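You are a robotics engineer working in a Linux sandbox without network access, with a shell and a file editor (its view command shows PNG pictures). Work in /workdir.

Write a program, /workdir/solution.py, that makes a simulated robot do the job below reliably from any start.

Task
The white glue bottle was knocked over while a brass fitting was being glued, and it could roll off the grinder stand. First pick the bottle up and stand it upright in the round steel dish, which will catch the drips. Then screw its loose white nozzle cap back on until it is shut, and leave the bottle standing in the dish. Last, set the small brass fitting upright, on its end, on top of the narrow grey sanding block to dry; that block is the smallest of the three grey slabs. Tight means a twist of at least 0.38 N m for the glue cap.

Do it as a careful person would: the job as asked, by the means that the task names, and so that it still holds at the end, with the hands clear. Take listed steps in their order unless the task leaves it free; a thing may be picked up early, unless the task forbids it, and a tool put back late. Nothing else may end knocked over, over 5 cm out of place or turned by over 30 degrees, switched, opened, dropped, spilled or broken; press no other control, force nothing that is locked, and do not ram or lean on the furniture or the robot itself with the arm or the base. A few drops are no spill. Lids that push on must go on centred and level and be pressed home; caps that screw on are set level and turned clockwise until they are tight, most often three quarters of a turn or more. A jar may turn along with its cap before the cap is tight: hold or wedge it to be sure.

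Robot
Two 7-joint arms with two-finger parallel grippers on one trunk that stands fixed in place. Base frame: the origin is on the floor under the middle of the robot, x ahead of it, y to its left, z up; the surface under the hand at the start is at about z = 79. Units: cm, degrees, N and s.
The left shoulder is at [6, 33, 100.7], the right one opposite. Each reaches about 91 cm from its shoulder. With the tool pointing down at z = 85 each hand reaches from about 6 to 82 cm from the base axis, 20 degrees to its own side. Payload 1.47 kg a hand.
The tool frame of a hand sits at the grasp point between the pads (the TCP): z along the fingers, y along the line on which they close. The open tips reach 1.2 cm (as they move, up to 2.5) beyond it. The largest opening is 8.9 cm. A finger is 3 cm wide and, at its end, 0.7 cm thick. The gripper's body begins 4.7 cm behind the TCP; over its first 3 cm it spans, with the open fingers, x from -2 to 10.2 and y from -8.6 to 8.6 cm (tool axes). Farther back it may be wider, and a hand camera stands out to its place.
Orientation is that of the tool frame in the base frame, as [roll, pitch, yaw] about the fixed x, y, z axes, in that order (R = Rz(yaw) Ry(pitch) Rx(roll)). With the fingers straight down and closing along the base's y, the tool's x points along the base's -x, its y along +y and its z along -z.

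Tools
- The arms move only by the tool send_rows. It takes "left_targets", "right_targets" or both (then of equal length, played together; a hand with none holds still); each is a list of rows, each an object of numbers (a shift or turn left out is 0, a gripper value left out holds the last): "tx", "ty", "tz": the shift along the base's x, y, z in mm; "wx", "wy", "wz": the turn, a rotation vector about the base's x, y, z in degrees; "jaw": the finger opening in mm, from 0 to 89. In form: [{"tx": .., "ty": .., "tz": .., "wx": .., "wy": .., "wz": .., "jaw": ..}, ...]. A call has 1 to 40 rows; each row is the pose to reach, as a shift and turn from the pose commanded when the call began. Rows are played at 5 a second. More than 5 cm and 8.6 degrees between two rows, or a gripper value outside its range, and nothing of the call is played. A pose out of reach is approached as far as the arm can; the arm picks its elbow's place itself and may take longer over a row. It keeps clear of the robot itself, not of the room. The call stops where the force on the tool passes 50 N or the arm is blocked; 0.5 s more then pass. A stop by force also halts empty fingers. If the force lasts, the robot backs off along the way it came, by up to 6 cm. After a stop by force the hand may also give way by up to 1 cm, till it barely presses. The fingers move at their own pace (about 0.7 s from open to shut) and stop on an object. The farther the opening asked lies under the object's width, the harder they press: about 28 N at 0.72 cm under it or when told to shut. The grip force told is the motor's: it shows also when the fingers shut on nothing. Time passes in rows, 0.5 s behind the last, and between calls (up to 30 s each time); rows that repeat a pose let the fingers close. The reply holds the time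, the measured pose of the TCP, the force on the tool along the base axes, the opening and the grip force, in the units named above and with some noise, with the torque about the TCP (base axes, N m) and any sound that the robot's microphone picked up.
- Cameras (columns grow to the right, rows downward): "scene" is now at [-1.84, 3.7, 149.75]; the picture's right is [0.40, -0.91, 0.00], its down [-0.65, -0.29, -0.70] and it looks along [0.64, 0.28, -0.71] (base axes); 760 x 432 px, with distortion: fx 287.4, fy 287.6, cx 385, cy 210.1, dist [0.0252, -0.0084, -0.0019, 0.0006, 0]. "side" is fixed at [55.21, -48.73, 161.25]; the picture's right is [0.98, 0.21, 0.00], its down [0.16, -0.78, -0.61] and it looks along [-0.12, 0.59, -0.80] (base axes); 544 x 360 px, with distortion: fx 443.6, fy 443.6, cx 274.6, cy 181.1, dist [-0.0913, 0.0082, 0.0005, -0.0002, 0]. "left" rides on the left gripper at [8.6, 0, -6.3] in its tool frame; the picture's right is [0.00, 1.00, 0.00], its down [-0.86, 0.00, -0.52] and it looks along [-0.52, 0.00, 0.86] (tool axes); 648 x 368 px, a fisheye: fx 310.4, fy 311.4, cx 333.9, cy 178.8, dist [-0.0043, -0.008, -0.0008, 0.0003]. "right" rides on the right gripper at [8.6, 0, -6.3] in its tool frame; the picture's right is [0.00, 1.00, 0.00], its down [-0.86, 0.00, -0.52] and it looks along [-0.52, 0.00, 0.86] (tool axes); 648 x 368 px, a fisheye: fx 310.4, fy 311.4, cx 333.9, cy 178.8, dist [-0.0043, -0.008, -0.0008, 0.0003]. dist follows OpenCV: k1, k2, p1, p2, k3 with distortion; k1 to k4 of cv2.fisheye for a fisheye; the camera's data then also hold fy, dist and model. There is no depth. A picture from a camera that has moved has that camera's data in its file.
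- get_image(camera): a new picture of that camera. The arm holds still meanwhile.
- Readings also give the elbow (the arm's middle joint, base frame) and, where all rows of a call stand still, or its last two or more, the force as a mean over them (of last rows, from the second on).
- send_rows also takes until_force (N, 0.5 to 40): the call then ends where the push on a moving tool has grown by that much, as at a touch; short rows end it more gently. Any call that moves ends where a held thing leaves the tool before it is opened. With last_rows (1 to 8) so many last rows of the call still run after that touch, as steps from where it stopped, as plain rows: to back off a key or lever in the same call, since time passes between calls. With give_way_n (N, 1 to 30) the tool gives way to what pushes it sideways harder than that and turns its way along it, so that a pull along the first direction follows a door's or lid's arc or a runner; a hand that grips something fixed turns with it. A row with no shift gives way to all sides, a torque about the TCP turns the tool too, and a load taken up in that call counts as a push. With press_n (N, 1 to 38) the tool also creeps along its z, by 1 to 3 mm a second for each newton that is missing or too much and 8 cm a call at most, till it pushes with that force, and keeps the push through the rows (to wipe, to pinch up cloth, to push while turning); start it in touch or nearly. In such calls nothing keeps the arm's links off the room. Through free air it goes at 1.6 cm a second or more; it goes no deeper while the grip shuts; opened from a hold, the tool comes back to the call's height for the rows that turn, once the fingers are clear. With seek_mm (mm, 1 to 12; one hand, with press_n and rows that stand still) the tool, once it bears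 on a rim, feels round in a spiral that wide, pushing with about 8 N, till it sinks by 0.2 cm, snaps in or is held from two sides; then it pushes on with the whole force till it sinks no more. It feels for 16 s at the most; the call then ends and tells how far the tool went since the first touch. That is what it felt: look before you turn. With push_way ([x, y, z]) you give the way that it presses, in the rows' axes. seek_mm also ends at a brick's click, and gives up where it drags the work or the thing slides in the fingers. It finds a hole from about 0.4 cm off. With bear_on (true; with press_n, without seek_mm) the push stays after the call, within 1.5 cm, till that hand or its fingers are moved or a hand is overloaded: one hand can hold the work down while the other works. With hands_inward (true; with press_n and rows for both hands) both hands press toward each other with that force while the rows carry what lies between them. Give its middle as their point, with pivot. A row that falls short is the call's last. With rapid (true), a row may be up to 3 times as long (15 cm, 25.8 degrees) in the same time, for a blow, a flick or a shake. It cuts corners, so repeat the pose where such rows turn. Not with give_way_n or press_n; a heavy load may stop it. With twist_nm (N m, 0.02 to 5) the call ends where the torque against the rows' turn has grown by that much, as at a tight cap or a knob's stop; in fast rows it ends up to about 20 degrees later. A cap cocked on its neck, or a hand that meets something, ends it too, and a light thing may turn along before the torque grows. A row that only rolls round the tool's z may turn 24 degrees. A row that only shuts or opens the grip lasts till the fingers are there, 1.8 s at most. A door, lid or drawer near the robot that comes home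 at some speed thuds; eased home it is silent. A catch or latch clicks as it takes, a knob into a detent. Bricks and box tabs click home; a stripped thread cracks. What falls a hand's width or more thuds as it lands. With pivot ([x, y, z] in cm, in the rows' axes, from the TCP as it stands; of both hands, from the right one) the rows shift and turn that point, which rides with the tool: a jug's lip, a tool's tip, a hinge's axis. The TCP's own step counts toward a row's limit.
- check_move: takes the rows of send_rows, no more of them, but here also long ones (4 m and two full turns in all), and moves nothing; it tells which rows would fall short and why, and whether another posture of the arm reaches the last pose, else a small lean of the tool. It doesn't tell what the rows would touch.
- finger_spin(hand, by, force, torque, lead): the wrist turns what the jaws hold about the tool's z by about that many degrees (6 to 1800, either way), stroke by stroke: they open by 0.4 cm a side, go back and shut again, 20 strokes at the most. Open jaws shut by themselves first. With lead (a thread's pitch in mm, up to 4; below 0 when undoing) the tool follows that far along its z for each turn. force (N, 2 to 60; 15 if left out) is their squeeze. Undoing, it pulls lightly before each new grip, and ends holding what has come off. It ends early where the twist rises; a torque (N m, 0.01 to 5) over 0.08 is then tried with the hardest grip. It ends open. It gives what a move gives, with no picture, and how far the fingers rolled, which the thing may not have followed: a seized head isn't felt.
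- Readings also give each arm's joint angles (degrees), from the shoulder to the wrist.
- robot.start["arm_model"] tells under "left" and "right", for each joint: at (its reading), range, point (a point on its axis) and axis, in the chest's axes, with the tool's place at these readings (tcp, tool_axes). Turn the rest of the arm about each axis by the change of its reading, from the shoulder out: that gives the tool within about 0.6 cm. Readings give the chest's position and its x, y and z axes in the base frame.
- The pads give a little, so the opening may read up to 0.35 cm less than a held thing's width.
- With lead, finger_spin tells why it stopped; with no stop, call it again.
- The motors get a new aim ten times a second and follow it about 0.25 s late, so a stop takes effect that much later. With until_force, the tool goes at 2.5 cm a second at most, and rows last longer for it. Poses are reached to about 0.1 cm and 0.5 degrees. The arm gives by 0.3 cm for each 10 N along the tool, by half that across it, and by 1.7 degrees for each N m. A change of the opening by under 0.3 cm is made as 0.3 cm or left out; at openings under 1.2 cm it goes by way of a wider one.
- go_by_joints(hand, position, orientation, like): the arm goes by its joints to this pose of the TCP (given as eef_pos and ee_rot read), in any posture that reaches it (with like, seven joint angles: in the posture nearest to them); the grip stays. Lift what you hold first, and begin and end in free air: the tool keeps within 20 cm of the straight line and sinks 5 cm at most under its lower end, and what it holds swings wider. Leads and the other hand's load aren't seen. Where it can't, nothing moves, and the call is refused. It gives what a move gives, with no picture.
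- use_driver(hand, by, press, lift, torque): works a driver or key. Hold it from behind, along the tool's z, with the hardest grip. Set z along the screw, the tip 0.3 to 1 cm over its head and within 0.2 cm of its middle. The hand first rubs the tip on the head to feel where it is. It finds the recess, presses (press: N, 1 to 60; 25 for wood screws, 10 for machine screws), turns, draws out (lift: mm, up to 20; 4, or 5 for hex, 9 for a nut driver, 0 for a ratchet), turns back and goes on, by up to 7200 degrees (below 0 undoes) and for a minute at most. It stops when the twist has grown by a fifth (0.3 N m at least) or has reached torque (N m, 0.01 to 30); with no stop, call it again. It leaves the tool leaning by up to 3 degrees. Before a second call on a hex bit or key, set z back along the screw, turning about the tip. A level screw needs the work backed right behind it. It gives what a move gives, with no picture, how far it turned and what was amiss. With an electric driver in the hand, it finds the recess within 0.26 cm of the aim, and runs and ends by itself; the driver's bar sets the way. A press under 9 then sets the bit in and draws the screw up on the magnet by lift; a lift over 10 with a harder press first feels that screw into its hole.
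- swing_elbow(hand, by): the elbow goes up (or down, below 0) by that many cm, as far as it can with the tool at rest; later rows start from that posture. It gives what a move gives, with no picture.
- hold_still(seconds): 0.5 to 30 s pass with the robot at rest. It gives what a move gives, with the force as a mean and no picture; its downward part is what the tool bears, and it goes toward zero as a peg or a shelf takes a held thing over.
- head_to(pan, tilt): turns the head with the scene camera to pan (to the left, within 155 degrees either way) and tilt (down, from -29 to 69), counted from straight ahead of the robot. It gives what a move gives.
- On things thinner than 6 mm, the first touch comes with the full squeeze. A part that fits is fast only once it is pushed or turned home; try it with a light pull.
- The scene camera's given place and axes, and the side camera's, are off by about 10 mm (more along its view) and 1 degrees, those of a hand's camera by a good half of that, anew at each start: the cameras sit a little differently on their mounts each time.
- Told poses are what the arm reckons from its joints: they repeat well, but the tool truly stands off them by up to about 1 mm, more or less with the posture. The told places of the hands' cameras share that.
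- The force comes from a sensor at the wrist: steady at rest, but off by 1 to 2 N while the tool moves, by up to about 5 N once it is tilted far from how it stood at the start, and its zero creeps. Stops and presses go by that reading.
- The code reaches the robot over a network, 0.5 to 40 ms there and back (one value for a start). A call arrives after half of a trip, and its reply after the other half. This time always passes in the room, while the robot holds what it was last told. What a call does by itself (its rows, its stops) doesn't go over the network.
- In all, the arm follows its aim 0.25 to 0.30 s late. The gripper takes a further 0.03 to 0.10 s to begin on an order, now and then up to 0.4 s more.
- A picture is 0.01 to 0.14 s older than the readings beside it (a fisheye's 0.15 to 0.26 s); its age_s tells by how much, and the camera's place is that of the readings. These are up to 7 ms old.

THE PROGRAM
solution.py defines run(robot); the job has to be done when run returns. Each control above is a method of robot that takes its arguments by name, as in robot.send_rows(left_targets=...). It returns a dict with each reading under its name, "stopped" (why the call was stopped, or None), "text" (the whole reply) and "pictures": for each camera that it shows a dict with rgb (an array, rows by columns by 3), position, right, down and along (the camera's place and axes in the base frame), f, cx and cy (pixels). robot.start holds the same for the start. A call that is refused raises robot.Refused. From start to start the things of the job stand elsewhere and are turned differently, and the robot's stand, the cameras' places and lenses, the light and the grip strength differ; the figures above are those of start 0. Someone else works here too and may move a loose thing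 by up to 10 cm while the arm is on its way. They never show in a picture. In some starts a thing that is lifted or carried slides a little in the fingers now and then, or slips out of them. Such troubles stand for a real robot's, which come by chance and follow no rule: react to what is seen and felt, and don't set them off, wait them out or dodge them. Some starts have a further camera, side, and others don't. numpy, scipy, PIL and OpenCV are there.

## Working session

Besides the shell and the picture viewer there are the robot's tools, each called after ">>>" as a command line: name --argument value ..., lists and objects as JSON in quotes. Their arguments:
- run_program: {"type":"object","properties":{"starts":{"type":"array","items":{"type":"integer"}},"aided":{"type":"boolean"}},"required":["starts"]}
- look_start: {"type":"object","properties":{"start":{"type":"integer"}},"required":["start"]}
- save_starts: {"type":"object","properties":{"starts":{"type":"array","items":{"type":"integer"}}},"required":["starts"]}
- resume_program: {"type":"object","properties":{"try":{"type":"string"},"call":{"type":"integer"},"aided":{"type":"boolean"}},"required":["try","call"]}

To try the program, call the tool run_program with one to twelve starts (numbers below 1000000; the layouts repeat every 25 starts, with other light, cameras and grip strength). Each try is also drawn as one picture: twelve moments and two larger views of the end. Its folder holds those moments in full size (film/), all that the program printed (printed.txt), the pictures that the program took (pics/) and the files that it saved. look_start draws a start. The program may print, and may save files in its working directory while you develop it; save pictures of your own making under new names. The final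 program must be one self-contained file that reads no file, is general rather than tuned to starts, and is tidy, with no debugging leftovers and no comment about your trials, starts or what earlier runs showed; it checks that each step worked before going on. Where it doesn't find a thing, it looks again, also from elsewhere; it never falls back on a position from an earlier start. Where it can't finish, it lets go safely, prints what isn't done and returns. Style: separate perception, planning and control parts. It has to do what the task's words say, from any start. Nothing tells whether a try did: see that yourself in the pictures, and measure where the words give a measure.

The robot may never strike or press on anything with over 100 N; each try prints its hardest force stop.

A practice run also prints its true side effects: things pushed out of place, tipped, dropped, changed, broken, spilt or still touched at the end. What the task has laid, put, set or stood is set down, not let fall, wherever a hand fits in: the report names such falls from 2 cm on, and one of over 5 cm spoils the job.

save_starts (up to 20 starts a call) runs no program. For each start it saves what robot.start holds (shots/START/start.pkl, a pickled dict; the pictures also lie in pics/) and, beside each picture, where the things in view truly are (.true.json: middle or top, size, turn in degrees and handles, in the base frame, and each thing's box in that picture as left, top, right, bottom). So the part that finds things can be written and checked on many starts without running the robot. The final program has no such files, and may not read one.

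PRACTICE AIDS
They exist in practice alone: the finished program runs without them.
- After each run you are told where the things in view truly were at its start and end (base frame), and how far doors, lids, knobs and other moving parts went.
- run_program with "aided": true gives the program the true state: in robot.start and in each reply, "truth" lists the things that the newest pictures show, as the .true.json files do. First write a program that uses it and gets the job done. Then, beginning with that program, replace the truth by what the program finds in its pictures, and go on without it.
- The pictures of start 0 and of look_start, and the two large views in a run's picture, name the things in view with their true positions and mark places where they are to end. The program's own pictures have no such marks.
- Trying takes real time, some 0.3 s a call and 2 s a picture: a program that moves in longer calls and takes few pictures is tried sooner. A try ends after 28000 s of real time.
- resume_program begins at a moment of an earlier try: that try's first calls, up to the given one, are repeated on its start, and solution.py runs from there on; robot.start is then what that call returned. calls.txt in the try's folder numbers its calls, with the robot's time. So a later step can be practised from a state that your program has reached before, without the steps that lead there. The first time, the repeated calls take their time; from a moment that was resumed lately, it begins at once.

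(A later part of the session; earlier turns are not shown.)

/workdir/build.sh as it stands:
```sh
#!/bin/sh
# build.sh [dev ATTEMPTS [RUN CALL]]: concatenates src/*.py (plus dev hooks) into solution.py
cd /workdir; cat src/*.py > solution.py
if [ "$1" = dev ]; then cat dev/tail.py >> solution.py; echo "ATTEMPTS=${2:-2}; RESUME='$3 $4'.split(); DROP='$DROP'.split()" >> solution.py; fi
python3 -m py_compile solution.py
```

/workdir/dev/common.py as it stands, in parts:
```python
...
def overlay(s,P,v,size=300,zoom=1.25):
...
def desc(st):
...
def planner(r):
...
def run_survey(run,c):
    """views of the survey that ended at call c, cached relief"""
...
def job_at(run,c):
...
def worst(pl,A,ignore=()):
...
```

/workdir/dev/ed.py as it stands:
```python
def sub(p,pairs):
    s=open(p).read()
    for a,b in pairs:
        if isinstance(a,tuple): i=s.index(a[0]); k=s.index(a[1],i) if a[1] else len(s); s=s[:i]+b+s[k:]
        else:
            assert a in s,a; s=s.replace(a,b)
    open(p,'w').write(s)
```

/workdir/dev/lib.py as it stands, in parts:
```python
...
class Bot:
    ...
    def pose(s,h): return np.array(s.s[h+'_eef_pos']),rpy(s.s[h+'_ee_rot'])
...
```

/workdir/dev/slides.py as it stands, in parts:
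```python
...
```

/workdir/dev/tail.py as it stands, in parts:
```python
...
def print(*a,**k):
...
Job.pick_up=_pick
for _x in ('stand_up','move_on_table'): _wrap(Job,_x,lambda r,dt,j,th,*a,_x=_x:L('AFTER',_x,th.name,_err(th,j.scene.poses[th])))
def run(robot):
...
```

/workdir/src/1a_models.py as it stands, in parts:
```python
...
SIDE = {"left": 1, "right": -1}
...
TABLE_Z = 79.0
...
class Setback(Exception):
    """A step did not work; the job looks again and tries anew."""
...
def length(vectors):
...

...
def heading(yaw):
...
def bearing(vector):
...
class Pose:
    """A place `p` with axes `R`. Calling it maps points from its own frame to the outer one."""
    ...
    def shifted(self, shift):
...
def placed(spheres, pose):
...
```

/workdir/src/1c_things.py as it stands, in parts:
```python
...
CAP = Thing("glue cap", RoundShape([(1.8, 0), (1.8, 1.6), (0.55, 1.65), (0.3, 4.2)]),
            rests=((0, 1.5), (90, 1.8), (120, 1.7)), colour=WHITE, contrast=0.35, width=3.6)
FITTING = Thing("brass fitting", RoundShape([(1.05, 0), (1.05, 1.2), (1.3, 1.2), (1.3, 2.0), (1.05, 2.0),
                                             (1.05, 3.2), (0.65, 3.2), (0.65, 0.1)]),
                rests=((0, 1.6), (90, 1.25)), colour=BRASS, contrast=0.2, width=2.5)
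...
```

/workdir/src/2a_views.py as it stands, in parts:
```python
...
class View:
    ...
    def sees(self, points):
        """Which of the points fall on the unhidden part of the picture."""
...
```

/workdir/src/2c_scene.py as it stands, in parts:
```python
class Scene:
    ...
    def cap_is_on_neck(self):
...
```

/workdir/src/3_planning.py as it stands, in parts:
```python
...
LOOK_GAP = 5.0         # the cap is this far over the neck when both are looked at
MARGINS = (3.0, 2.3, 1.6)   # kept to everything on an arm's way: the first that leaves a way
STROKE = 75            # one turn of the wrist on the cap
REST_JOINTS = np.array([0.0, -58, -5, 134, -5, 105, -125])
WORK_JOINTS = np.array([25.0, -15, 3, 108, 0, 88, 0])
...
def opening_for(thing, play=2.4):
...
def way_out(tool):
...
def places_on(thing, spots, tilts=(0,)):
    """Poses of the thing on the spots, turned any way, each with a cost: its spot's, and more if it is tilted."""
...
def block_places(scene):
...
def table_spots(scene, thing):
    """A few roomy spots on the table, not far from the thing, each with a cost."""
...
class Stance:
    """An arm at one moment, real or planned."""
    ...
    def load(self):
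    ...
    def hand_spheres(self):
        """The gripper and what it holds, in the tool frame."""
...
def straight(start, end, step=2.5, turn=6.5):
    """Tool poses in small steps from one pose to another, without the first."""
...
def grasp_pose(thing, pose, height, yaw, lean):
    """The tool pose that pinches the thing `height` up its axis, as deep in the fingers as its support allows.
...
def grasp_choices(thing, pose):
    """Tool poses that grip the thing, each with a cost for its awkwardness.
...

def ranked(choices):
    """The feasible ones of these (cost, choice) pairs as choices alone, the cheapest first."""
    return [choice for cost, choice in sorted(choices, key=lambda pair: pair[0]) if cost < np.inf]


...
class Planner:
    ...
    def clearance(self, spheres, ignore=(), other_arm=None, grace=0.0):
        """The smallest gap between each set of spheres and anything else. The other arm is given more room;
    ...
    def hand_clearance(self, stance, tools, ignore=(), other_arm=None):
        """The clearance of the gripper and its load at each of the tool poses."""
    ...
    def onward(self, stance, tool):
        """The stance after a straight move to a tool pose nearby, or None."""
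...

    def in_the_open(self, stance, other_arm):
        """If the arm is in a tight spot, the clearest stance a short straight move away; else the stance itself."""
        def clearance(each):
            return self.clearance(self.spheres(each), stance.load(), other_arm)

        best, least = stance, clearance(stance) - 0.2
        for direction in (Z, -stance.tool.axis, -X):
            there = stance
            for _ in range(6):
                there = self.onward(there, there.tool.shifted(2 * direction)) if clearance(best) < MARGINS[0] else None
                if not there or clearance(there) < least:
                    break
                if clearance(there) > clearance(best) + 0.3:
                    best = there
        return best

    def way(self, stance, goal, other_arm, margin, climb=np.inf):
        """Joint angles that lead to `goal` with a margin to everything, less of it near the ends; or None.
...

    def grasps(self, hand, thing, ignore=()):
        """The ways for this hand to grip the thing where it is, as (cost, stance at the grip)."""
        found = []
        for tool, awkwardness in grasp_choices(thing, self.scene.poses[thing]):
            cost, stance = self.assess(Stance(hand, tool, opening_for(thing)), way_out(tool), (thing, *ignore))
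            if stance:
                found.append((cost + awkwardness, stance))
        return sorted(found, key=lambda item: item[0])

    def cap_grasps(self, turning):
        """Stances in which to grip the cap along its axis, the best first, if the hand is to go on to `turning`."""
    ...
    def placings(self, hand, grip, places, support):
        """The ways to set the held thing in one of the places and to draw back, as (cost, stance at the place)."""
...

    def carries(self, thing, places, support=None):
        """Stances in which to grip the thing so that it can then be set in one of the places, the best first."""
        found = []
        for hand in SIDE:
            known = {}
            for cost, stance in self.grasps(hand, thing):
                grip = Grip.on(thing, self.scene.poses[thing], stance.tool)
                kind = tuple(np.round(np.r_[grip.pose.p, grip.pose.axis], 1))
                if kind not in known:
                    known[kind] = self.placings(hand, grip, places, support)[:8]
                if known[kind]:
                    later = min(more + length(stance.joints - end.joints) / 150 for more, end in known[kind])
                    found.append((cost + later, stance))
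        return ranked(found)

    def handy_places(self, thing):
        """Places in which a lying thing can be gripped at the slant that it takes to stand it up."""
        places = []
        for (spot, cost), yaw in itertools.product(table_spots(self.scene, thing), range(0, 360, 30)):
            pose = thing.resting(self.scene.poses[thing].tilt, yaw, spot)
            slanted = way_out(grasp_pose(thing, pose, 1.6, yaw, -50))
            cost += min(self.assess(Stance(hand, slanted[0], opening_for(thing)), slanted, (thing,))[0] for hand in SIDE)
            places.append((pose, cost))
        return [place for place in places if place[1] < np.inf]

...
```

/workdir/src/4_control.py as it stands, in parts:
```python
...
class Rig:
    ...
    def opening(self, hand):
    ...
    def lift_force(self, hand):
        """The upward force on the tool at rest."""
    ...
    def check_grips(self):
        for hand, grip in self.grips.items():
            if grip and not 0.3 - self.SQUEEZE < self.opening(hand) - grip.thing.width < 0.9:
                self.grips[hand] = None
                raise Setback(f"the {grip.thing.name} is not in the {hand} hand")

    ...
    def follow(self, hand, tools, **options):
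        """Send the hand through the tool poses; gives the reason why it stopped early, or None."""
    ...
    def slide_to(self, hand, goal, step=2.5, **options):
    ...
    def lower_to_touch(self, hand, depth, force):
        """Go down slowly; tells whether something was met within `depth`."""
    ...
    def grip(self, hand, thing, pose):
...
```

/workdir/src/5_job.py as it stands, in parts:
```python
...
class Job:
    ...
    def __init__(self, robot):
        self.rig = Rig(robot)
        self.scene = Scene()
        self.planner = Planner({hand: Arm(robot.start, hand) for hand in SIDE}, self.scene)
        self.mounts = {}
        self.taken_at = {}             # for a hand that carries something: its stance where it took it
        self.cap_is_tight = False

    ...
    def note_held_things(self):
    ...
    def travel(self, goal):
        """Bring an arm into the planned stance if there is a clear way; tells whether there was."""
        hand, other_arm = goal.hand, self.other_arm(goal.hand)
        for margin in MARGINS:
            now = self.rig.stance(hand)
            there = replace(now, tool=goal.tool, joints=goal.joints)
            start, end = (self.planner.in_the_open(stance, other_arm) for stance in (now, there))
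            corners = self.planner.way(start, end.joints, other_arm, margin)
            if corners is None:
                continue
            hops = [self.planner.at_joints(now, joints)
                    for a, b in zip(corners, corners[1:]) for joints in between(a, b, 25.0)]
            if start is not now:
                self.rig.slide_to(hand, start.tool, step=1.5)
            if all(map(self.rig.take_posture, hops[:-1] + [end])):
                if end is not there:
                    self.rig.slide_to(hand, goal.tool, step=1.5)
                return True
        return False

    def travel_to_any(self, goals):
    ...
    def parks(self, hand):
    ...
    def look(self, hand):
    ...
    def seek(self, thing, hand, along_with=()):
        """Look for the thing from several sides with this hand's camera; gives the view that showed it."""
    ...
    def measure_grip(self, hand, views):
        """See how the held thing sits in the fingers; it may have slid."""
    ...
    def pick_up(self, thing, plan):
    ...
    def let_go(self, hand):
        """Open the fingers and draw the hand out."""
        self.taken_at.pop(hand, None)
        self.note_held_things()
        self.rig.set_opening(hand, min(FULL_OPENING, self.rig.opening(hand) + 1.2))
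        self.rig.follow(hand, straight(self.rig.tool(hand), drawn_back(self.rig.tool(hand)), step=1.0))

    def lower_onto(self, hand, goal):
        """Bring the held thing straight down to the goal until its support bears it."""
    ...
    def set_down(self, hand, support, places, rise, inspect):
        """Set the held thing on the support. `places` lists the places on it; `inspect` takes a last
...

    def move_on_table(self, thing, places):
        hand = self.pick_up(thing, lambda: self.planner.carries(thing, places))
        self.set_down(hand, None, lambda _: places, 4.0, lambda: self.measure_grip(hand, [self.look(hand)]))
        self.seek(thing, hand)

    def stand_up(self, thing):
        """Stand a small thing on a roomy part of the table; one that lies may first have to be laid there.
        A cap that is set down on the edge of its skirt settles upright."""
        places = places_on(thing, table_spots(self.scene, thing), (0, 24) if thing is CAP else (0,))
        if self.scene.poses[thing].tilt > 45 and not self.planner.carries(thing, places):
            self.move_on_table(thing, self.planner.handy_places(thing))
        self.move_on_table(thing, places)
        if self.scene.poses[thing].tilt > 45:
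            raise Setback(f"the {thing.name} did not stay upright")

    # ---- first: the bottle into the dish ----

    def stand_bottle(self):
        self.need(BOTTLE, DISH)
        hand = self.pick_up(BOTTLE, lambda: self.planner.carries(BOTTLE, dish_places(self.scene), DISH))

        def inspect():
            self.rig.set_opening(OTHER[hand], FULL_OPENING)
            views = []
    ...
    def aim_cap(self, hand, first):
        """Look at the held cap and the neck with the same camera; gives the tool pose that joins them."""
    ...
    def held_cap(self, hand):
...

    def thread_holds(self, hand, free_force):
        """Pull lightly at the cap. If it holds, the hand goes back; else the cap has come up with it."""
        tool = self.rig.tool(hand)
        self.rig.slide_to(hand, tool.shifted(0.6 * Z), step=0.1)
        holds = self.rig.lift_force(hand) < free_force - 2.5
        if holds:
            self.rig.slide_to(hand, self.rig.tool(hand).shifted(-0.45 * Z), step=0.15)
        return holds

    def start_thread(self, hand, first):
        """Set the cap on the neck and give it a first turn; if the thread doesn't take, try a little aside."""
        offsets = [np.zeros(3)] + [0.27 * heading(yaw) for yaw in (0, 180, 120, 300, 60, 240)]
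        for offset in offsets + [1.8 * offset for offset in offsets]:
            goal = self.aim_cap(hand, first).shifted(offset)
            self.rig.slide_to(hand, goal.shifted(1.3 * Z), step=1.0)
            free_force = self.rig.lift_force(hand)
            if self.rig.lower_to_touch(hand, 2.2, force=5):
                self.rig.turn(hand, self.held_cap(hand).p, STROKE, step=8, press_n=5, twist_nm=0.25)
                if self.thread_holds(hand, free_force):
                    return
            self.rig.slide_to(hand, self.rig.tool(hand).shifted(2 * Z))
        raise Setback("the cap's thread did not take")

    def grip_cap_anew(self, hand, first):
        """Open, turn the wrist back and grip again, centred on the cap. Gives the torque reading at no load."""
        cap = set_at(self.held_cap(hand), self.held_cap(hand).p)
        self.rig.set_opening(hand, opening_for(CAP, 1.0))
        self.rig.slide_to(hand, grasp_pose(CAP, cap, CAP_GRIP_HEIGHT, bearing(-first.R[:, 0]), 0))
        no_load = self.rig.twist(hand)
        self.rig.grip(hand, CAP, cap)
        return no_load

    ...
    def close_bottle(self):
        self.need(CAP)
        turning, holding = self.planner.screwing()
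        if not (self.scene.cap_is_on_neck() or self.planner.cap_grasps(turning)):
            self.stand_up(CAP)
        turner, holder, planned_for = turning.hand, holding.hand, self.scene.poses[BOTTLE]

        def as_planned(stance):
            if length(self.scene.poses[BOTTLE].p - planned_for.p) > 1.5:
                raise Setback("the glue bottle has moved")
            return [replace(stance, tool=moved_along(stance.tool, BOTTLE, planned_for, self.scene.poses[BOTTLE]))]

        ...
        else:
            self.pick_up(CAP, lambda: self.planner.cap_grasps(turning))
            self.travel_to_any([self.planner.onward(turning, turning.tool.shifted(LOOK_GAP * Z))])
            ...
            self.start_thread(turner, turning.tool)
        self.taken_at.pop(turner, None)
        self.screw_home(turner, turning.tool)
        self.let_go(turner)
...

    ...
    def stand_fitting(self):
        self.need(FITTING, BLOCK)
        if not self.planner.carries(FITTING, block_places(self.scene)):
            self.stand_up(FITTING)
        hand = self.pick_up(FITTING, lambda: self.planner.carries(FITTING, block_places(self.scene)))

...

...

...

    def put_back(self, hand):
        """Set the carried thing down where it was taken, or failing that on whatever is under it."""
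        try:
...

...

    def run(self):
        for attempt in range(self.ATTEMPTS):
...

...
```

```bash
cd /workdir && python3 - <<'E'
exec(open('dev/ed.py').read())
sub('src/3_planning.py',[
('''MARGINS = (3.0, 2.3, 1.6)   # kept to everything on an arm's way: the first that leaves a way
''','''MARGINS = (3.0, 2.3, 1.6)   # kept to everything on an arm's way: the first that leaves a way
CLIMBS = (1.0, 4.0)    # a small part is carried as low as it can be, so that it would not fall far
'''),
('''def ranked(choices):''','''def rough_grasp_choices(thing, pose):
    """Grips from any side, good enough to bring a small thing out of a corner."""
    for turn, lean in itertools.product(range(0, 360, 15), (0, 20, -20, 35, -35, 50, -50, 60, -60)):
        askew = abs(heading(2 * turn)[1]) * (pose.tilt > 45)
        yield grasp_pose(thing, pose, 1.6, bearing(pose.axis) + turn, lean), 3 * askew + abs(lean) / 30


def ranked(choices):'''),
('''    def in_the_open(self, stance, other_arm):''','''    def in_the_open(self, stance, other_arm, margin):'''),
('''if clearance(best) < MARGINS[0] else None''','''if clearance(best) < margin else None'''),
('''    def grasps(self, hand, thing, ignore=()):''','''    def grasps(self, hand, thing, ignore=(), choices=grasp_choices):'''),
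('''in grasp_choices(thing, self.scene.poses[thing]):''','''in choices(thing, self.scene.poses[thing]):'''),
('''    def carries(self, thing, places, support=None):''','''    def carries(self, thing, places, support=None, choices=grasp_choices):'''),
('''            for cost, stance in self.grasps(hand, thing):
''','''            for cost, stance in self.grasps(hand, thing, choices=choices)[:40]:
'''),
('''"""Places in which a lying thing can be gripped at the slant that it takes to stand it up."""''',
 '''"""Places in which the thing, as it lies, can be gripped at the slant that it takes to stand it up."""'''),
])
sub('src/4_control.py',[('self.opening(hand) - grip.thing.width < 0.9','self.opening(hand) - grip.thing.width < 1.4')])
sub('src/5_job.py',[
('''        self.taken_at = {}             # for a hand that carries something: its stance where it took it
''','''        self.taken_at = dict.fromkeys(SIDE)   # for a hand that carries something: its stance where it took it
'''),
('''        for margin in MARGINS:
''','''        is_small = self.rig.stance(hand).load() in ((CAP,), (FITTING,))
        low_ways = itertools.product(CLIMBS if is_small else (), MARGINS[1:])
        for climb, margin in (*low_ways, *itertools.product([np.inf], MARGINS)):
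'''),
('in_the_open(stance, other_arm) for','in_the_open(stance, other_arm, margin) for'),
('way(start, end.joints, other_arm, margin)','way(start, end.joints, other_arm, margin, climb)'),
('''        self.taken_at.pop(hand, None)
        self.note_held_things()''','''        self.taken_at[hand] = None
        self.note_held_things()'''),
(('    def move_on_table(','    # ---- first: the bottle'),'''    def move_on_table(self, thing, places, choices):
        hand = self.pick_up(thing, lambda: self.planner.carries(thing, places, choices=choices))
        self.set_down(hand, None, lambda _: places, 4.0, lambda: self.measure_grip(hand, [self.look(hand)]))
        self.seek(thing, hand)

    def pick_up_part(self, thing, plan):
        """Pick up the cap or the fitting. If `plan` has no grip for it as it lies, it is first stood, or else
        laid, on a roomy part of the table. A cap that is set down on the edge of its skirt settles upright."""
        for _ in range(3):
            if plan():
                break
            upright = places_on(thing, table_spots(self.scene, thing), (0, 24) if thing is CAP else (0,))
            if self.planner.carries(thing, upright):
                self.move_on_table(thing, upright, grasp_choices)
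            else:
                self.move_on_table(thing, self.planner.handy_places(thing), rough_grasp_choices)
        return self.pick_up(thing, plan)

'''),
(('    def thread_holds(','    def grip_cap_anew('),'''    def thread_holds(self, hand, free_force):
        """Pull lightly at the cap, step by step. If it holds, the hand goes back; else the cap has come up with it."""
        for pull in range(1, 6):
            self.rig.slide_to(hand, self.rig.tool(hand).shifted(0.4 * Z), step=0.1)
            if self.rig.lift_force(hand) < free_force - 2.0:
                self.rig.slide_to(hand, self.rig.tool(hand).shifted((0.15 - 0.4 * pull) * Z), step=0.15)
                return True
        return False

    def start_thread(self, hand, first):
        """Set the cap on the neck and give it a first turn; if the thread doesn't take, try a little aside."""
        offsets, taken = [np.zeros(3)] + [0.27 * heading(yaw) for yaw in (0, 180, 120, 300, 60, 240)], self.taken_at[hand]
        for offset in offsets + [1.8 * offset for offset in offsets]:
            goal = self.aim_cap(hand, first).shifted(offset)
            self.rig.slide_to(hand, goal.shifted(1.3 * Z), step=1.0)
            free_force = self.rig.lift_force(hand)
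            self.taken_at[hand] = None   # a cap that may hang in the thread must not be carried off
            if self.rig.lower_to_touch(hand, 2.2, force=5):
                self.rig.turn(hand, self.held_cap(hand).p, STROKE, step=8, press_n=5, twist_nm=0.25)
            if self.thread_holds(hand, free_force):
                return
            self.taken_at[hand] = taken
        raise Setback("the cap's thread did not take")

'''),
('''        if not (self.scene.cap_is_on_neck() or self.planner.cap_grasps(turning)):
            self.stand_up(CAP)
''',''),
('''            self.pick_up(CAP, lambda: self.planner.cap_grasps(turning))''','''            self.pick_up_part(CAP, lambda: self.planner.cap_grasps(turning))'''),
('''        self.taken_at.pop(turner, None)
''',''),
('''        if not self.planner.carries(FITTING, block_places(self.scene)):
            self.stand_up(FITTING)
        hand = self.pick_up(FITTING,''','''        hand = self.pick_up_part(FITTING,'''),
(('    def put_back(','    def run(self)'),'''    def put_down(self, hand):
        """Set the held thing back where it was taken, or failing that on whatever is under it."""
        taken = self.taken_at[hand]
        with suppress(Setback):
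            if taken:
                self.travel_to_any([self.planner.onward(taken, taken.tool.shifted(4 * Z))])
                return self.lower_onto(hand, taken.tool)
        if self.rig.grips[hand]:
            tool = self.rig.tool(hand)
            self.rig.follow(hand, straight(tool, Pose([*tool.p[:2], TABLE_Z], tool.R), step=0.5), until_force=4)

    def withdraw(self):
        """Let go of everything safely and park both hands; one that carries something goes last."""
        for hand in sorted(SIDE, key=lambda each: (bool(self.taken_at[each]), self.rig.stance(each).load() != (CAP,))):
            try:
                if self.rig.grips[hand]:
                    self.put_down(hand)
                stance = self.rig.stance(hand)
                if stance.grip or self.planner.hand_clearance(stance, [stance.tool])[0] < 1.5:
                    self.let_go(hand)
                self.taken_at[hand] = None
                self.parks(hand)
            except Setback as setback:
                print(f"while drawing back: {setback}")
        with suppress(Setback):
            for hand in SIDE:
                self.parks(hand)

'''),
])
sub('dev/tail.py',[("for _x in ('stand_up','move_on_table')","for _x in ('move_on_table',)")])
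E
./build.sh dev 4; grep -n "taken_at" src/5_job.py
```

```text
14:        self.taken_at = dict.fromkeys(SIDE)   # for a hand that carries something: its stance where it took it
152:        self.taken_at[hand] = self.rig.stance(hand)
158:        self.taken_at[hand] = None
257:        offsets, taken = [np.zeros(3)] + [0.27 * heading(yaw) for yaw in (0, 180, 120, 300, 60, 240)], self.taken_at[hand]
262:            self.taken_at[hand] = None   # a cap that may hang in the thread must not be carried off
267:            self.taken_at[hand] = taken
355:        taken = self.taken_at[hand]
366:        for hand in sorted(SIDE, key=lambda each: (bool(self.taken_at[each]), self.rig.stance(each).load() != (CAP,))):
373:                self.taken_at[hand] = None
```

```bash
cd /workdir && python3 - <<'E'
exec(open('dev/ed.py').read())
sub('src/3_planning.py',[
('''self.grasps(hand, thing, choices=choices)[:40]:''','''self.grasps(hand, thing, choices=choices):'''),
('''                    known[kind] = self.placings(hand, grip, places, support)[:8]
''','''                    known[kind] = self.placings(hand, grip, places, support)[:8] if len(known) < 40 else []
'''),
])
sub('src/5_job.py',[
('''            tool = self.rig.tool(hand)
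            self.rig.follow(hand, straight(tool, Pose([*tool.p[:2], TABLE_Z], tool.R), step=0.5), until_force=4)
''','''            self.rig.lower_to_touch(hand, self.rig.tool(hand).p[2] - TABLE_Z, force=4)
'''),
('''        offsets, taken = [np.zeros(3)] + [0.27 * heading(yaw) for yaw in (0, 180, 120, 300, 60, 240)], self.taken_at[hand]
''','''        offsets = [0.27 * heading(yaw) for yaw in (0, 180, 120, 300, 60, 240)]
        taken = self.taken_at[hand]
'''),
('for offset in offsets + [1.8 * offset for offset in offsets]:','for offset in [np.zeros(3), *offsets, *(1.8 * offset for offset in offsets)]:'),
])
E
cat > /tmp/a.py <<'E'
exec(open('/workdir/dev/common.py').read())
for c in (279,347,417):
  j=job_at('021_start17',c); pl=j.planner; S=j.scene
  for h in SIDE:
    for c,s in pl.grasps(h,FITTING,choices=rough_grasp_choices)[:5]: print(round(c,2),desc(s))
  L=[]
  for tool,aw in rough_grasp_choices(FITTING,S.poses[FITTING]):
    st=Stance('right',tool,opening_for(FITTING),None,np.zeros(7)); c=pl.hand_clearance(st,way_out(tool),(FITTING,)); L.append((c.min(),desc(st)[:42],c,st))
  for x in sorted(L,key=lambda x:-x[0])[:4]: print(x[1],x[2],worst(pl,np.array([placed(x[3].hand_spheres(),t) for t in way_out(x[3].tool)]),(FITTING,)))
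V,H,T=run_survey('021_start17',279)
vs=sorted([v for v in V if v.sees(S.poses[FITTING].p)],key=lambda v:length(v.pose.p-S.poses[FITTING].p))
cv2.imwrite('/tmp/a.png',np.vstack([np.hstack([overlay(FITTING.shape,S.poses[FITTING],v,300,8) for v in vs[k:k+4]]) for k in (0,4)]))
E
python3 /tmp/a.py
```

```text
r p[ 66.9 -11.7  82. ] yaw-152 lean20 q[0  [-1.73 -0.11 -0.11 -0.11] -1.7 index[0, 57] at[76.86 -7.2  85.66  2.7 ]
r p[ 66.8 -11.6  82. ] yaw-137 lean20 q[0  [-1.81  0.19  0.19  0.19] -1.8 index[0, 31] at[74.21 -3.54 85.66  2.7 ]
r p[ 66.9 -11.3  82. ] yaw58 lean-35 q[0 0 [-1.84 -1.84 -1.84 -1.84] -1.8 index[0, 57] at[ 64.55 -13.65  93.09   2.7 ]
r p[ 67.2 -11.7  82. ] yaw13 lean-35 q[0 0 [-1.87 -1.87 -1.87 -1.87] -1.9 index[0, 31] at[ 64.23 -13.22  93.09   2.7 ]
r p[ 66.9 -11.7  82. ] yaw-151 lean20 q[0  [-1.8 -0.5 -0.5 -0.5] -1.8 index[0, 57] at[76.85 -7.13 85.67  2.7 ]
r p[ 66.9 -11.7  82. ] yaw-136 lean20 q[0  [-1.84 -0.16 -0.16 -0.16] -1.8 index[0, 31] at[74.16 -3.51 85.67  2.7 ]
r p[ 66.9 -11.8  82. ] yaw14 lean-20 q[0 0 [-2.04 -2.04 -2.04 -2.04] -2.0 index[0, 31] at[ 61.32 -14.04  91.82   2.7 ]
r p[ 66.7 -11.9  81.6] yaw14 lean-0 q[0 0  [-2.09 -1.69 -1.69 -1.69] -2.1 index[0, 31] at[ 58.12 -14.84  88.82   2.7 ]
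r p[ 66.8 -11.6  82. ] yaw-150 lean20 q[0  [-1.6  -0.54 -0.54 -0.54] -1.6 index[0, 31] at[75.87 -5.54 85.67  2.7 ]
r p[ 66.7 -11.2  82. ] yaw75 lean-35 q[0 0 [-2.02 -2.02 -2.02 -2.02] -2.0 index[0, 57] at[ 65.05 -14.12  93.09   2.7 ]
r p[ 66.5 -11.8  81.6] yaw15 lean-0 q[0 0  [-2.05 -1.88 -1.88 -1.88] -2.0 index[0, 31] at[ 58.01 -14.85  88.81   2.7 ]
r p[ 67.1 -11.5  82. ] yaw30 lean-35 q[0 0 [-2.11 -2.11 -2.11 -2.11] -2.1 index[0, 31] at[ 64.63 -13.79  93.09   2.7 ]
```

View /tmp/a.png

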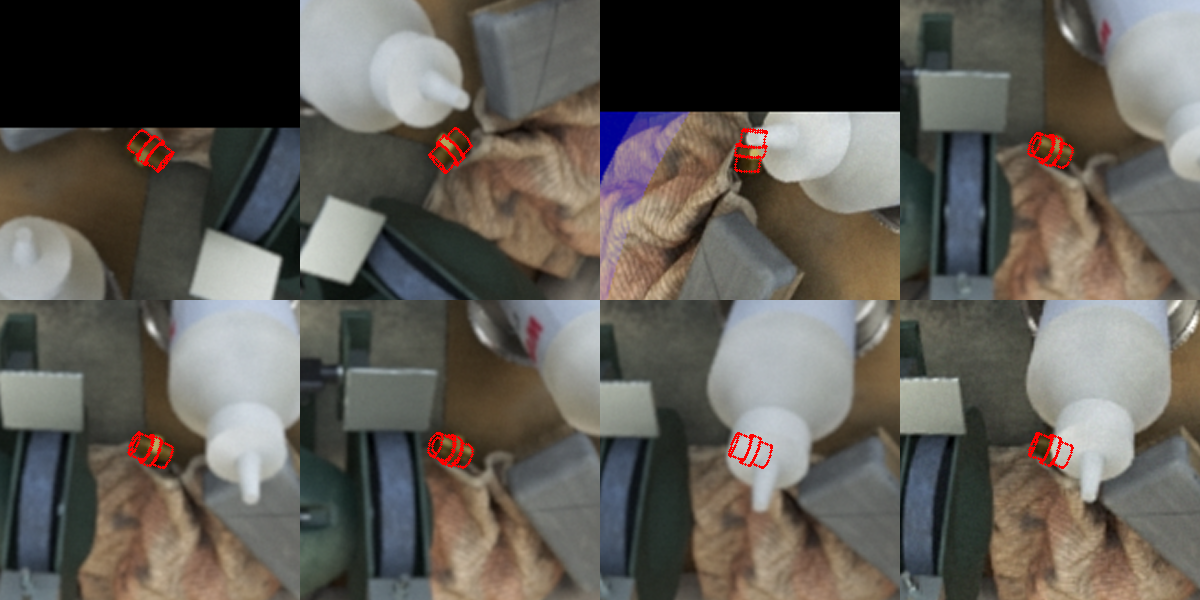

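```bash
cd /workdir && ./build.sh dev 3
```

```text
(no output)
```

>>> run_program --starts '[17,20,22,23]' --aided true

```text
start 17: the program ran to its end; ended at 358 s after 227 calls; force stops 0; side effects: none; picture: runs/022_start17/film.png
truly, at the start (base frame, cm): wood glue bottle middle [39.3, 10.1, 82.6], turned -90.0 degrees; steel parts dish middle [50.0, -5.7, 81.1], turned -11.0 degrees; brass fitting middle [50.0, 6.0, 80.6], turned -90.0 degrees; grey sanding block middle [73.2, 1.6, 84.0], turned -145.0 degrees; eye shield middle [62.0, -18.4, 106.1], turned to 0.0 degrees (shut 100.0, open 0.0); tool rest middle [53.6, -18.5, 88.0], slid to 0.0 (shut 0.0, open 2.2); tool rest clamp knob middle [52.7, -22.1, 87.1], turned to 180.0 degrees (shut 0.0, open 180.0); fittings box middle [60.2, 16.6, 89.0], turned -57.0 degrees; glue cap middle [40.0, -10.0, 81.1], turned -90.0 degrees; belt roller middle [37.9, -40.3, 87.9], turned to 0.0 degrees (shut 0.0, open 360.0); grinding wheel middle [64.2, -18.7, 89.7], turned to 0.0 degrees (shut 0.0, open 360.0); clear fittings pack middle [66.1, 16.1, 86.8], turned -57.0 degrees; grinder switch middle [55.7, -29.5, 82.1], turned to -14.0 degrees (shut -14.0, open 14.0); concrete paver middle [57.4, 33.7, 81.5], turned -57.0 degrees; grey lapping stone middle [63.5, 37.7, 85.5], turned -31.0 degrees
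truly, at the end (base frame, cm): wood glue bottle middle [49.5, -5.9, 88.7], turned 141.0 degrees; steel parts dish middle [50.0, -5.7, 81.1], turned -11.0 degrees; brass fitting middle [70.2, -0.3, 87.6], turned -70.0 degrees; grey sanding block middle [73.2, 1.6, 84.0], turned -145.0 degrees; belt roller middle [37.9, -40.3, 87.9], turned to 0.0 degrees (shut 0.0, open 360.0); tool rest clamp knob middle [52.7, -22.1, 87.1], turned to 180.0 degrees (shut 0.0, open 180.0); quench pot middle [42.0, -60.0, 83.5], turned -90.0 degrees; tool rest middle [53.6, -18.5, 88.0], slid to 0.0 (shut 0.0, open 2.2); glue cap middle [49.5, -5.9, 99.2], turned 10.0 degrees; eye shield middle [62.0, -18.4, 106.1], turned to 0.0 degrees (shut 100.0, open 0.0); rusty steel wedge middle [51.5, 64.0, 90.7], turned -12.0 degrees
truly, parts that move: eye shield turns from 100 (shut) to 0 (open) degrees: 0 at the start, 0 to 0 on the way, 0 at the end; tool rest slides from 0 (shut) to 22 (open) mm: 0 at the start, 0 to 0 on the way, 0 at the end; tool rest clamp knob turns from 0 (shut) to 180 (open) degrees: 180 at the start, 180 to 180 on the way, 180 at the end; belt roller turns from 0 (shut) to 360 (open) degrees: 0 at the start, 0 to 0 on the way, 0 at the end; grinding wheel turns from 0 (shut) to 360 (open) degrees: 0 at the start, 0 to 0 on the way, 0 at the end; grinder switch turns from -14 (shut) to 14 (open) degrees: -14 at the start, -14 to -14 on the way, -14 at the end
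done: stand the glue bottle in the dish
cap tightened to 0.53 N m
done: screw the cap on
done: stand the brass fitting on the block

start 20: the program ran to its end; ended at 373 s after 224 calls; force stops 0; side effects: none; picture: runs/022_start20/film.png
truly, at the start (base frame, cm): wood glue bottle middle [44.3, 10.1, 82.6], turned -90.0 degrees; steel parts dish middle [57.1, -9.4, 81.1], turned -84.0 degrees; brass fitting middle [55.0, 6.0, 80.6], turned -90.0 degrees; grey sanding block middle [78.2, 1.6, 84.0], turned -145.0 degrees; tool rest middle [58.6, -18.5, 88.0], slid to 0.0 (shut 0.0, open 2.2); eye shield middle [67.0, -18.4, 106.1], turned to 0.0 degrees (shut 100.0, open 0.0); tool rest clamp knob middle [57.7, -22.1, 87.1], turned to 180.0 degrees (shut 0.0, open 180.0); glue cap middle [45.0, -10.0, 81.1], turned -90.0 degrees; grinding wheel middle [69.2, -18.7, 89.7], turned to 0.0 degrees (shut 0.0, open 360.0); belt roller middle [42.9, -40.3, 87.9], turned to 0.0 degrees (shut 0.0, open 360.0); grinder switch middle [60.7, -29.5, 82.1], turned to -14.0 degrees (shut -14.0, open 14.0); fittings box middle [65.2, 16.6, 89.0], turned -57.0 degrees; concrete paver middle [62.4, 33.7, 81.5], turned -57.0 degrees; clear fittings pack middle [71.1, 16.1, 86.8], turned -57.0 degrees; orange rag middle [82.4, -10.2, 83.1], its own corners [[73.6, -5.3, 79.5], [72.3, -14.6, 79.2], [93.5, -18.3, 80.3], [92.2, 2.5, 81.0]], 49% lying open; wide pine packer middle [78.2, 1.8, 80.5], turned -145.0 degrees
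truly, at the end (base frame, cm): wood glue bottle middle [57.2, -9.6, 88.7], turned 129.0 degrees; steel parts dish middle [57.1, -9.4, 81.1], turned -84.0 degrees; brass fitting middle [78.3, 1.8, 87.6], turned -129.0 degrees; grey sanding block middle [78.2, 1.6, 84.0], turned -145.0 degrees; belt roller middle [42.9, -40.3, 87.9], turned to 0.0 degrees (shut 0.0, open 360.0); quench pot middle [47.0, -60.0, 83.5], turned -90.0 degrees
truly, parts that move: tool rest slides from 0 (shut) to 22 (open) mm: 0 at the start, 0 to 0 on the way, 0 at the end; eye shield turns from 100 (shut) to 0 (open) degrees: 0 at the start, 0 to 0 on the way, 0 at the end; tool rest clamp knob turns from 0 (shut) to 180 (open) degrees: 180 at the start, 180 to 180 on the way, 180 at the end; grinding wheel turns from 0 (shut) to 360 (open) degrees: 0 at the start, 0 to 0 on the way, 0 at the end; belt roller turns from 0 (shut) to 360 (open) degrees: 0 at the start, 0 to 0 on the way, 0 at the end; grinder switch turns from -14 (shut) to 14 (open) degrees: -14 at the start, -14 to -14 on the way, -14 at the end
done: stand the glue bottle in the dish
cap tightened to 0.55 N m
done: screw the cap on
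done: stand the brass fitting on the block

start 22: the program ran to its end; ended at 380 s after 227 calls; force stops 0; side effects: none; picture: runs/022_start22/film.png
truly, at the start (base frame, cm): wood glue bottle middle [39.3, 10.1, 82.6], turned -90.0 degrees; steel parts dish middle [49.6, -10.4, 81.1], turned 0.0 degrees; brass fitting middle [50.0, 6.0, 80.6], turned -90.0 degrees; grey sanding block middle [73.2, 1.6, 84.0], turned -145.0 degrees; fittings box middle [60.2, 16.6, 89.0], turned -57.0 degrees; eye shield middle [62.0, -18.4, 106.1], turned to 0.0 degrees (shut 100.0, open 0.0); clear fittings pack middle [66.1, 16.1, 86.8], turned -57.0 degrees; concrete paver middle [57.4, 33.7, 81.5], turned -57.0 degrees; tool rest middle [53.6, -18.5, 88.0], slid to 0.0 (shut 0.0, open 2.2); tool rest clamp knob middle [52.7, -22.1, 87.1], turned to 180.0 degrees (shut 0.0, open 180.0); glue cap middle [40.0, -10.0, 81.1], turned -90.0 degrees; grey lapping stone middle [63.5, 37.7, 85.5], turned -31.0 degrees; grinding wheel middle [64.2, -18.7, 89.7], turned to 0.0 degrees (shut 0.0, open 360.0); belt roller middle [37.9, -40.3, 87.9], turned to 0.0 degrees (shut 0.0, open 360.0); grinder switch middle [55.7, -29.5, 82.1], turned to -14.0 degrees (shut -14.0, open 14.0); wide pine packer middle [73.2, 1.8, 80.5], turned -145.0 degrees
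truly, at the end (base frame, cm): wood glue bottle middle [49.1, -10.3, 88.7], turned 129.0 degrees; steel parts dish middle [49.6, -10.4, 81.1], turned 0.0 degrees; brass fitting middle [72.9, 1.4, 87.6], turned -90.0 degrees; grey sanding block middle [73.2, 1.6, 84.0], turned -145.0 degrees; belt roller middle [37.9, -40.3, 87.9], turned to 0.0 degrees (shut 0.0, open 360.0); glue cap middle [49.1, -10.3, 99.2], turned -172.0 degrees; tool rest clamp knob middle [52.7, -22.1, 87.1], turned to 180.0 degrees (shut 0.0, open 180.0); quench pot middle [42.0, -60.0, 83.5], turned -90.0 degrees; tool rest middle [53.6, -18.5, 88.0], slid to 0.0 (shut 0.0, open 2.2); eye shield middle [62.0, -18.4, 106.1], turned to 0.0 degrees (shut 100.0, open 0.0); rusty steel wedge middle [51.5, 64.0, 90.7], turned -12.0 degrees
truly, parts that move: eye shield turns from 100 (shut) to 0 (open) degrees: 0 at the start, 0 to 0 on the way, 0 at the end; tool rest slides from 0 (shut) to 22 (open) mm: 0 at the start, 0 to 0 on the way, 0 at the end; tool rest clamp knob turns from 0 (shut) to 180 (open) degrees: 180 at the start, 180 to 180 on the way, 180 at the end; grinding wheel turns from 0 (shut) to 360 (open) degrees: 0 at the start, 0 to 0 on the way, 0 at the end; belt roller turns from 0 (shut) to 360 (open) degrees: 0 at the start, 0 to 0 on the way, 0 at the end; grinder switch turns from -14 (shut) to 14 (open) degrees: -14 at the start, -14 to -14 on the way, -14 at the end
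done: stand the glue bottle in the dish
cap tightened to 0.58 N m
done: screw the cap on
done: stand the brass fitting on the block

start 23: the program ran to its end; ended at 382 s after 222 calls; force stops 0; side effects: none; picture: runs/022_start23/film.png
truly, at the start (base frame, cm): wood glue bottle middle [44.3, 15.1, 82.6], turned -90.0 degrees; steel parts dish middle [56.2, -2.7, 81.1], turned 93.0 degrees; brass fitting middle [55.0, 11.0, 80.6], turned -90.0 degrees; grey sanding block middle [78.2, 6.6, 84.0], turned -145.0 degrees; tool rest middle [58.6, -13.5, 88.0], slid to 0.0 (shut 0.0, open 2.2); eye shield middle [67.0, -13.4, 106.1], turned to 0.0 degrees (shut 100.0, open 0.0); tool rest clamp knob middle [57.7, -17.1, 87.1], turned to 180.0 degrees (shut 0.0, open 180.0); glue cap middle [45.0, -5.0, 81.1], turned -90.0 degrees; belt roller middle [42.9, -35.3, 87.9], turned to 0.0 degrees (shut 0.0, open 360.0); grinding wheel middle [69.2, -13.7, 89.7], turned to 0.0 degrees (shut 0.0, open 360.0); fittings box middle [65.2, 21.6, 89.0], turned -57.0 degrees; grinder switch middle [60.7, -24.5, 82.1], turned to -14.0 degrees (shut -14.0, open 14.0); concrete paver middle [62.4, 38.7, 81.5], turned -57.0 degrees; clear fittings pack middle [71.1, 21.1, 86.8], turned -57.0 degrees; grey lapping stone middle [68.5, 42.7, 85.5], turned -31.0 degrees; orange rag middle [82.4, -5.2, 83.1], its own corners [[73.6, -0.3, 79.5], [72.3, -9.6, 79.2], [93.5, -13.3, 80.3], [92.2, 7.5, 81.0]], 49% lying open
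truly, at the end (base frame, cm): wood glue bottle middle [55.8, -2.8, 88.7], turned 165.0 degrees; steel parts dish middle [56.2, -2.7, 81.1], turned 93.0 degrees; brass fitting middle [75.3, 4.8, 87.6], turned -102.0 degrees; grey sanding block middle [78.2, 6.6, 84.0], turned -145.0 degrees; belt roller middle [42.9, -35.3, 87.9], turned to 0.0 degrees (shut 0.0, open 360.0); quench pot middle [47.0, -55.0, 83.5], turned -90.0 degrees
truly, parts that move: tool rest slides from 0 (shut) to 22 (open) mm: 0 at the start, 0 to 0 on the way, 0 at the end; eye shield turns from 100 (shut) to 0 (open) degrees: 0 at the start, 0 to 0 on the way, 0 at the end; tool rest clamp knob turns from 0 (shut) to 180 (open) degrees: 180 at the start, 180 to 180 on the way, 180 at the end; belt roller turns from 0 (shut) to 360 (open) degrees: 0 at the start, 0 to 0 on the way, 0 at the end; grinding wheel turns from 0 (shut) to 360 (open) degrees: 0 at the start, 0 to 0 on the way, 0 at the end; grinder switch turns from -14 (shut) to 14 (open) degrees: -14 at the start, -14 to -14 on the way, -14 at the end
done: stand the glue bottle in the dish
cap tightened to 0.51 N m
done: screw the cap on
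done: stand the brass fitting on the block
```

```bash
cd /workdir; for d in runs/022*; do echo == $d; grep -E 'holds|twists|stop |MISSED|False' $d/log.txt | cut -c1-150; sed -n '/STEP stand_fitting/,$p' $d/log.txt | cut -c1-150 | grep -E 'travel|find sand|grip'; done; python3 dev/slides.py 022
```

```text
== runs/022_start17
156s c105 stop stopped in ro the force on the tool change [('right', [48.9, -5.25, 89.56], [-1.0, 0.3, -4.2])]
232s c152 stop stopped in ro the force on the tool change [('right', [49.53, -5.97, 100.12], [-0.4, -0.3, 0.8])]
238s c156 holds True 0.25 [-0.67, -0.03, -2.16]
261s c168 stop stopped in ro the torque grew by the amoun [('right', [49.52, -5.96, 99.93], [-0.5, 0.5, 0.2])]
272s c182 twists [0.   0.   0.   0.3  0.35 0.4  0.38 0.31 0.37 0.4  0.43 0.48 0.5  0.53]
345s c218 stop stopped in ro the force on the tool change [('left', [70.09, -0.27, 88.92], [0.3, 0.3, 0.1])]
308s c200 travel left [49.9  6.  90.9] yaw-15 lean15 7s True [  19    4   14  127  -10   35 -155] off 7
335s c213 travel left [70.2 -0.2 92.5] yaw21 lean15 30s True [  30   50    2   54  -14   68 -123] off 1
336s c215 grip brass fitting [0.71, 0.68, 0.68] [0.28 0.09 3.04] [-0.24 -0.01 -0.97] 2.45 24.3 err [ 0.29  0.13 -0.08] tilt 1.0/0 true [70.3, -0.2, 91
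336s c215 find sanding block left True [0.79, 0.79] err [-0.25  0.03 -0.33] tilt 0.0/0 true [73.2, 1.6, 84.0]
== runs/022_start20
76s c75 MISSED sanding block [78.2, 1.6, 84.0] 0
161s c107 stop stopped in ro the force on the tool change [('right', [56.73, -8.73, 89.49], [0.0, -0.8, -3.4])]
235s c153 stop stopped in ro the force on the tool change [('right', [57.18, -9.87, 100.13], [-0.2, 1.1, -0.1])]
244s c159 holds True -0.15 [4.17, 0.23, -5.67]
268s c171 stop stopped in ro the torque grew by the amoun [('right', [57.24, -9.6, 100.39], [-0.8, 0.0, -0.2])]
275s c179 twists [-0.01  0.   -0.01 -0.01  0.31  0.36  0.43  0.46  0.54]
361s c215 stop stopped in ro the force on the tool change [('left', [77.71, 1.56, 89.04], [1.2, -0.8, 1.3])]
320s c197 travel left [54.7  5.7 91. ] yaw45 lean35 8s True [ 31  20  12 107 -46  61 -68] off 0
350s c210 travel left [77.2  1.5 92.7] yaw21 lean35 43s True [  30   53    0   54  -34   54 -113] off 1
351s c212 grip brass fitting [0.8, 0.8, 0.75] [1.07 0.04 2.91] [-0.56 -0.01 -0.83] 2.44 26.4 err [ 0.16  0.09 -0.07] tilt 0.9/1 true [77.8, 1.7, 91.4]
351s c212 find sanding block left True [0.88, 0.79] err [ 0.16  0.25 -0.37] tilt 0.0/0 true [78.2, 1.6, 84.0]
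== runs/022_start22
155s c104 stop stopped in ro the force on the tool change [('right', [48.61, -9.67, 89.6], [-0.4, -0.5, -3.4])]
248s c156 stop stopped in ro the force on the tool change [('left', [49.26, -10.23, 100.06], [-0.2, 0.3, 0.4])]
258s c162 holds True 0.12 [-0.26, 0.43, -8.49]
282s c174 stop stopped in ro the torque grew by the amoun [('left', [49.18, -10.26, 99.87], [-0.2, 0.5, 0.2])]
290s c183 twists [-0.01 -0.01  0.   -0.01  0.27  0.33  0.36  0.47  0.48  0.57]
368s c217 stop stopped in ro the force on the tool change [('left', [72.79, 1.39, 88.99], [0.3, 0.0, 0.6])]
335s c201 travel left [49.9  5.9 91. ] yaw30 lean25 5s True [ 28   8  12 122 -35  47 -87] off 1
357s c212 travel left [72.7  1.4 92.7] yaw30 lean25 18s True [  31   51    1   54  -25   65 -110] off 1
358s c214 grip brass fitting [0.71, 0.7, 0.7] [0.98 0.04 2.81] [-0.41  0.01 -0.91] 2.75 27.6 err [0.12 0.11 0.07] tilt 0.5/0 true [72.8, 1.5, 91.3]
358s c214 find sanding block left True [0.97, 0.97] err [-0.27 -0.06 -0.33] tilt 0.0/0 true [73.2, 1.6, 84.0]
== runs/022_start23
163s c106 stop stopped in ro the force on the tool change [('right', [54.99, -2.59, 89.55], [-0.8, -0.7, -3.0])]
246s c157 stop stopped in ro the force on the tool change [('left', [55.73, -2.67, 100.08], [-1.0, 0.2, 0.8])]
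255s c163 holds True 0.2 [0.15, -0.92, -8.22]
281s c175 stop stopped in ro the torque grew by the amoun [('left', [55.75, -2.76, 99.91], [-0.4, 0.2, 0.3])]
288s c182 twists [ 0.01 -0.01 -0.01  0.    0.32  0.38  0.43  0.51]
370s c214 stop stopped in ro the force on the tool change [('left', [75.18, 4.73, 89.08], [-0.5, -0.2, 0.6])]
325s c197 travel left [54.8 10.9 91. ] yaw30 lean25 4s True [ 21   9  10 120 -35  43 -94] off 3
359s c209 travel left [75.   4.8 92.8] yaw18 lean25 49s True [  26   46    0   63  -22   54 -125] off 0
360s c211 grip brass fitting [0.67, 0.67, 0.67] [0.94 0.08 2.81] [-0.43  0.01 -0.9 ] 2.76 24.5 err [0.17 0.16 0.06] tilt 1.0/1 true [75.1, 4.9, 91.4]
360s c211 find sanding block left True [0.85, 0.82] err [-0.27 -0.02 -0.16] tilt 0.0/0 true [78.2, 6.6, 84.0]
022_start17 tle L69 22s (-0.0,-0.0); tle L69 1s (0.0,0.0); cap L0 19s (0.0,-0.0); cap L0 7s (0.0,0.0); tle L69 3s (0.0,0.0); cap L0 3s (-0.0,0.0); ing L15 20s (-0.0,0.0)
022_start20 tle L69 24s (-0.0,0.0); tle L69 1s (0.0,-0.0); cap L0 18s (0.0,-0.0); cap L0 6s (0.0,0.0); tle L69 3s (0.0,0.0); cap L0 3s (0.0,-0.0); ing L35 24s (-0.3,0.2)
022_start22 tle L69 21s (-0.0,-0.0); tle L69 1s (0.0,0.0); cap L0 24s (0.1,-0.0); cap L0 6s (0.1,0.0); tle L69 4s (-0.0,0.1); cap L0 4s (0.0,0.0); ing L25 15s (0.1,0.0)
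022_start23 tle L74 21s (-0.0,0.0); tle L74 1s (0.0,0.0); cap L0 17s (-0.0,0.0); cap L0 7s (-0.0,0.0); tle L69 4s (0.0,0.0); cap L0 4s (-0.0,-0.1); ing L25 28s (-0.1,-0.0)
```

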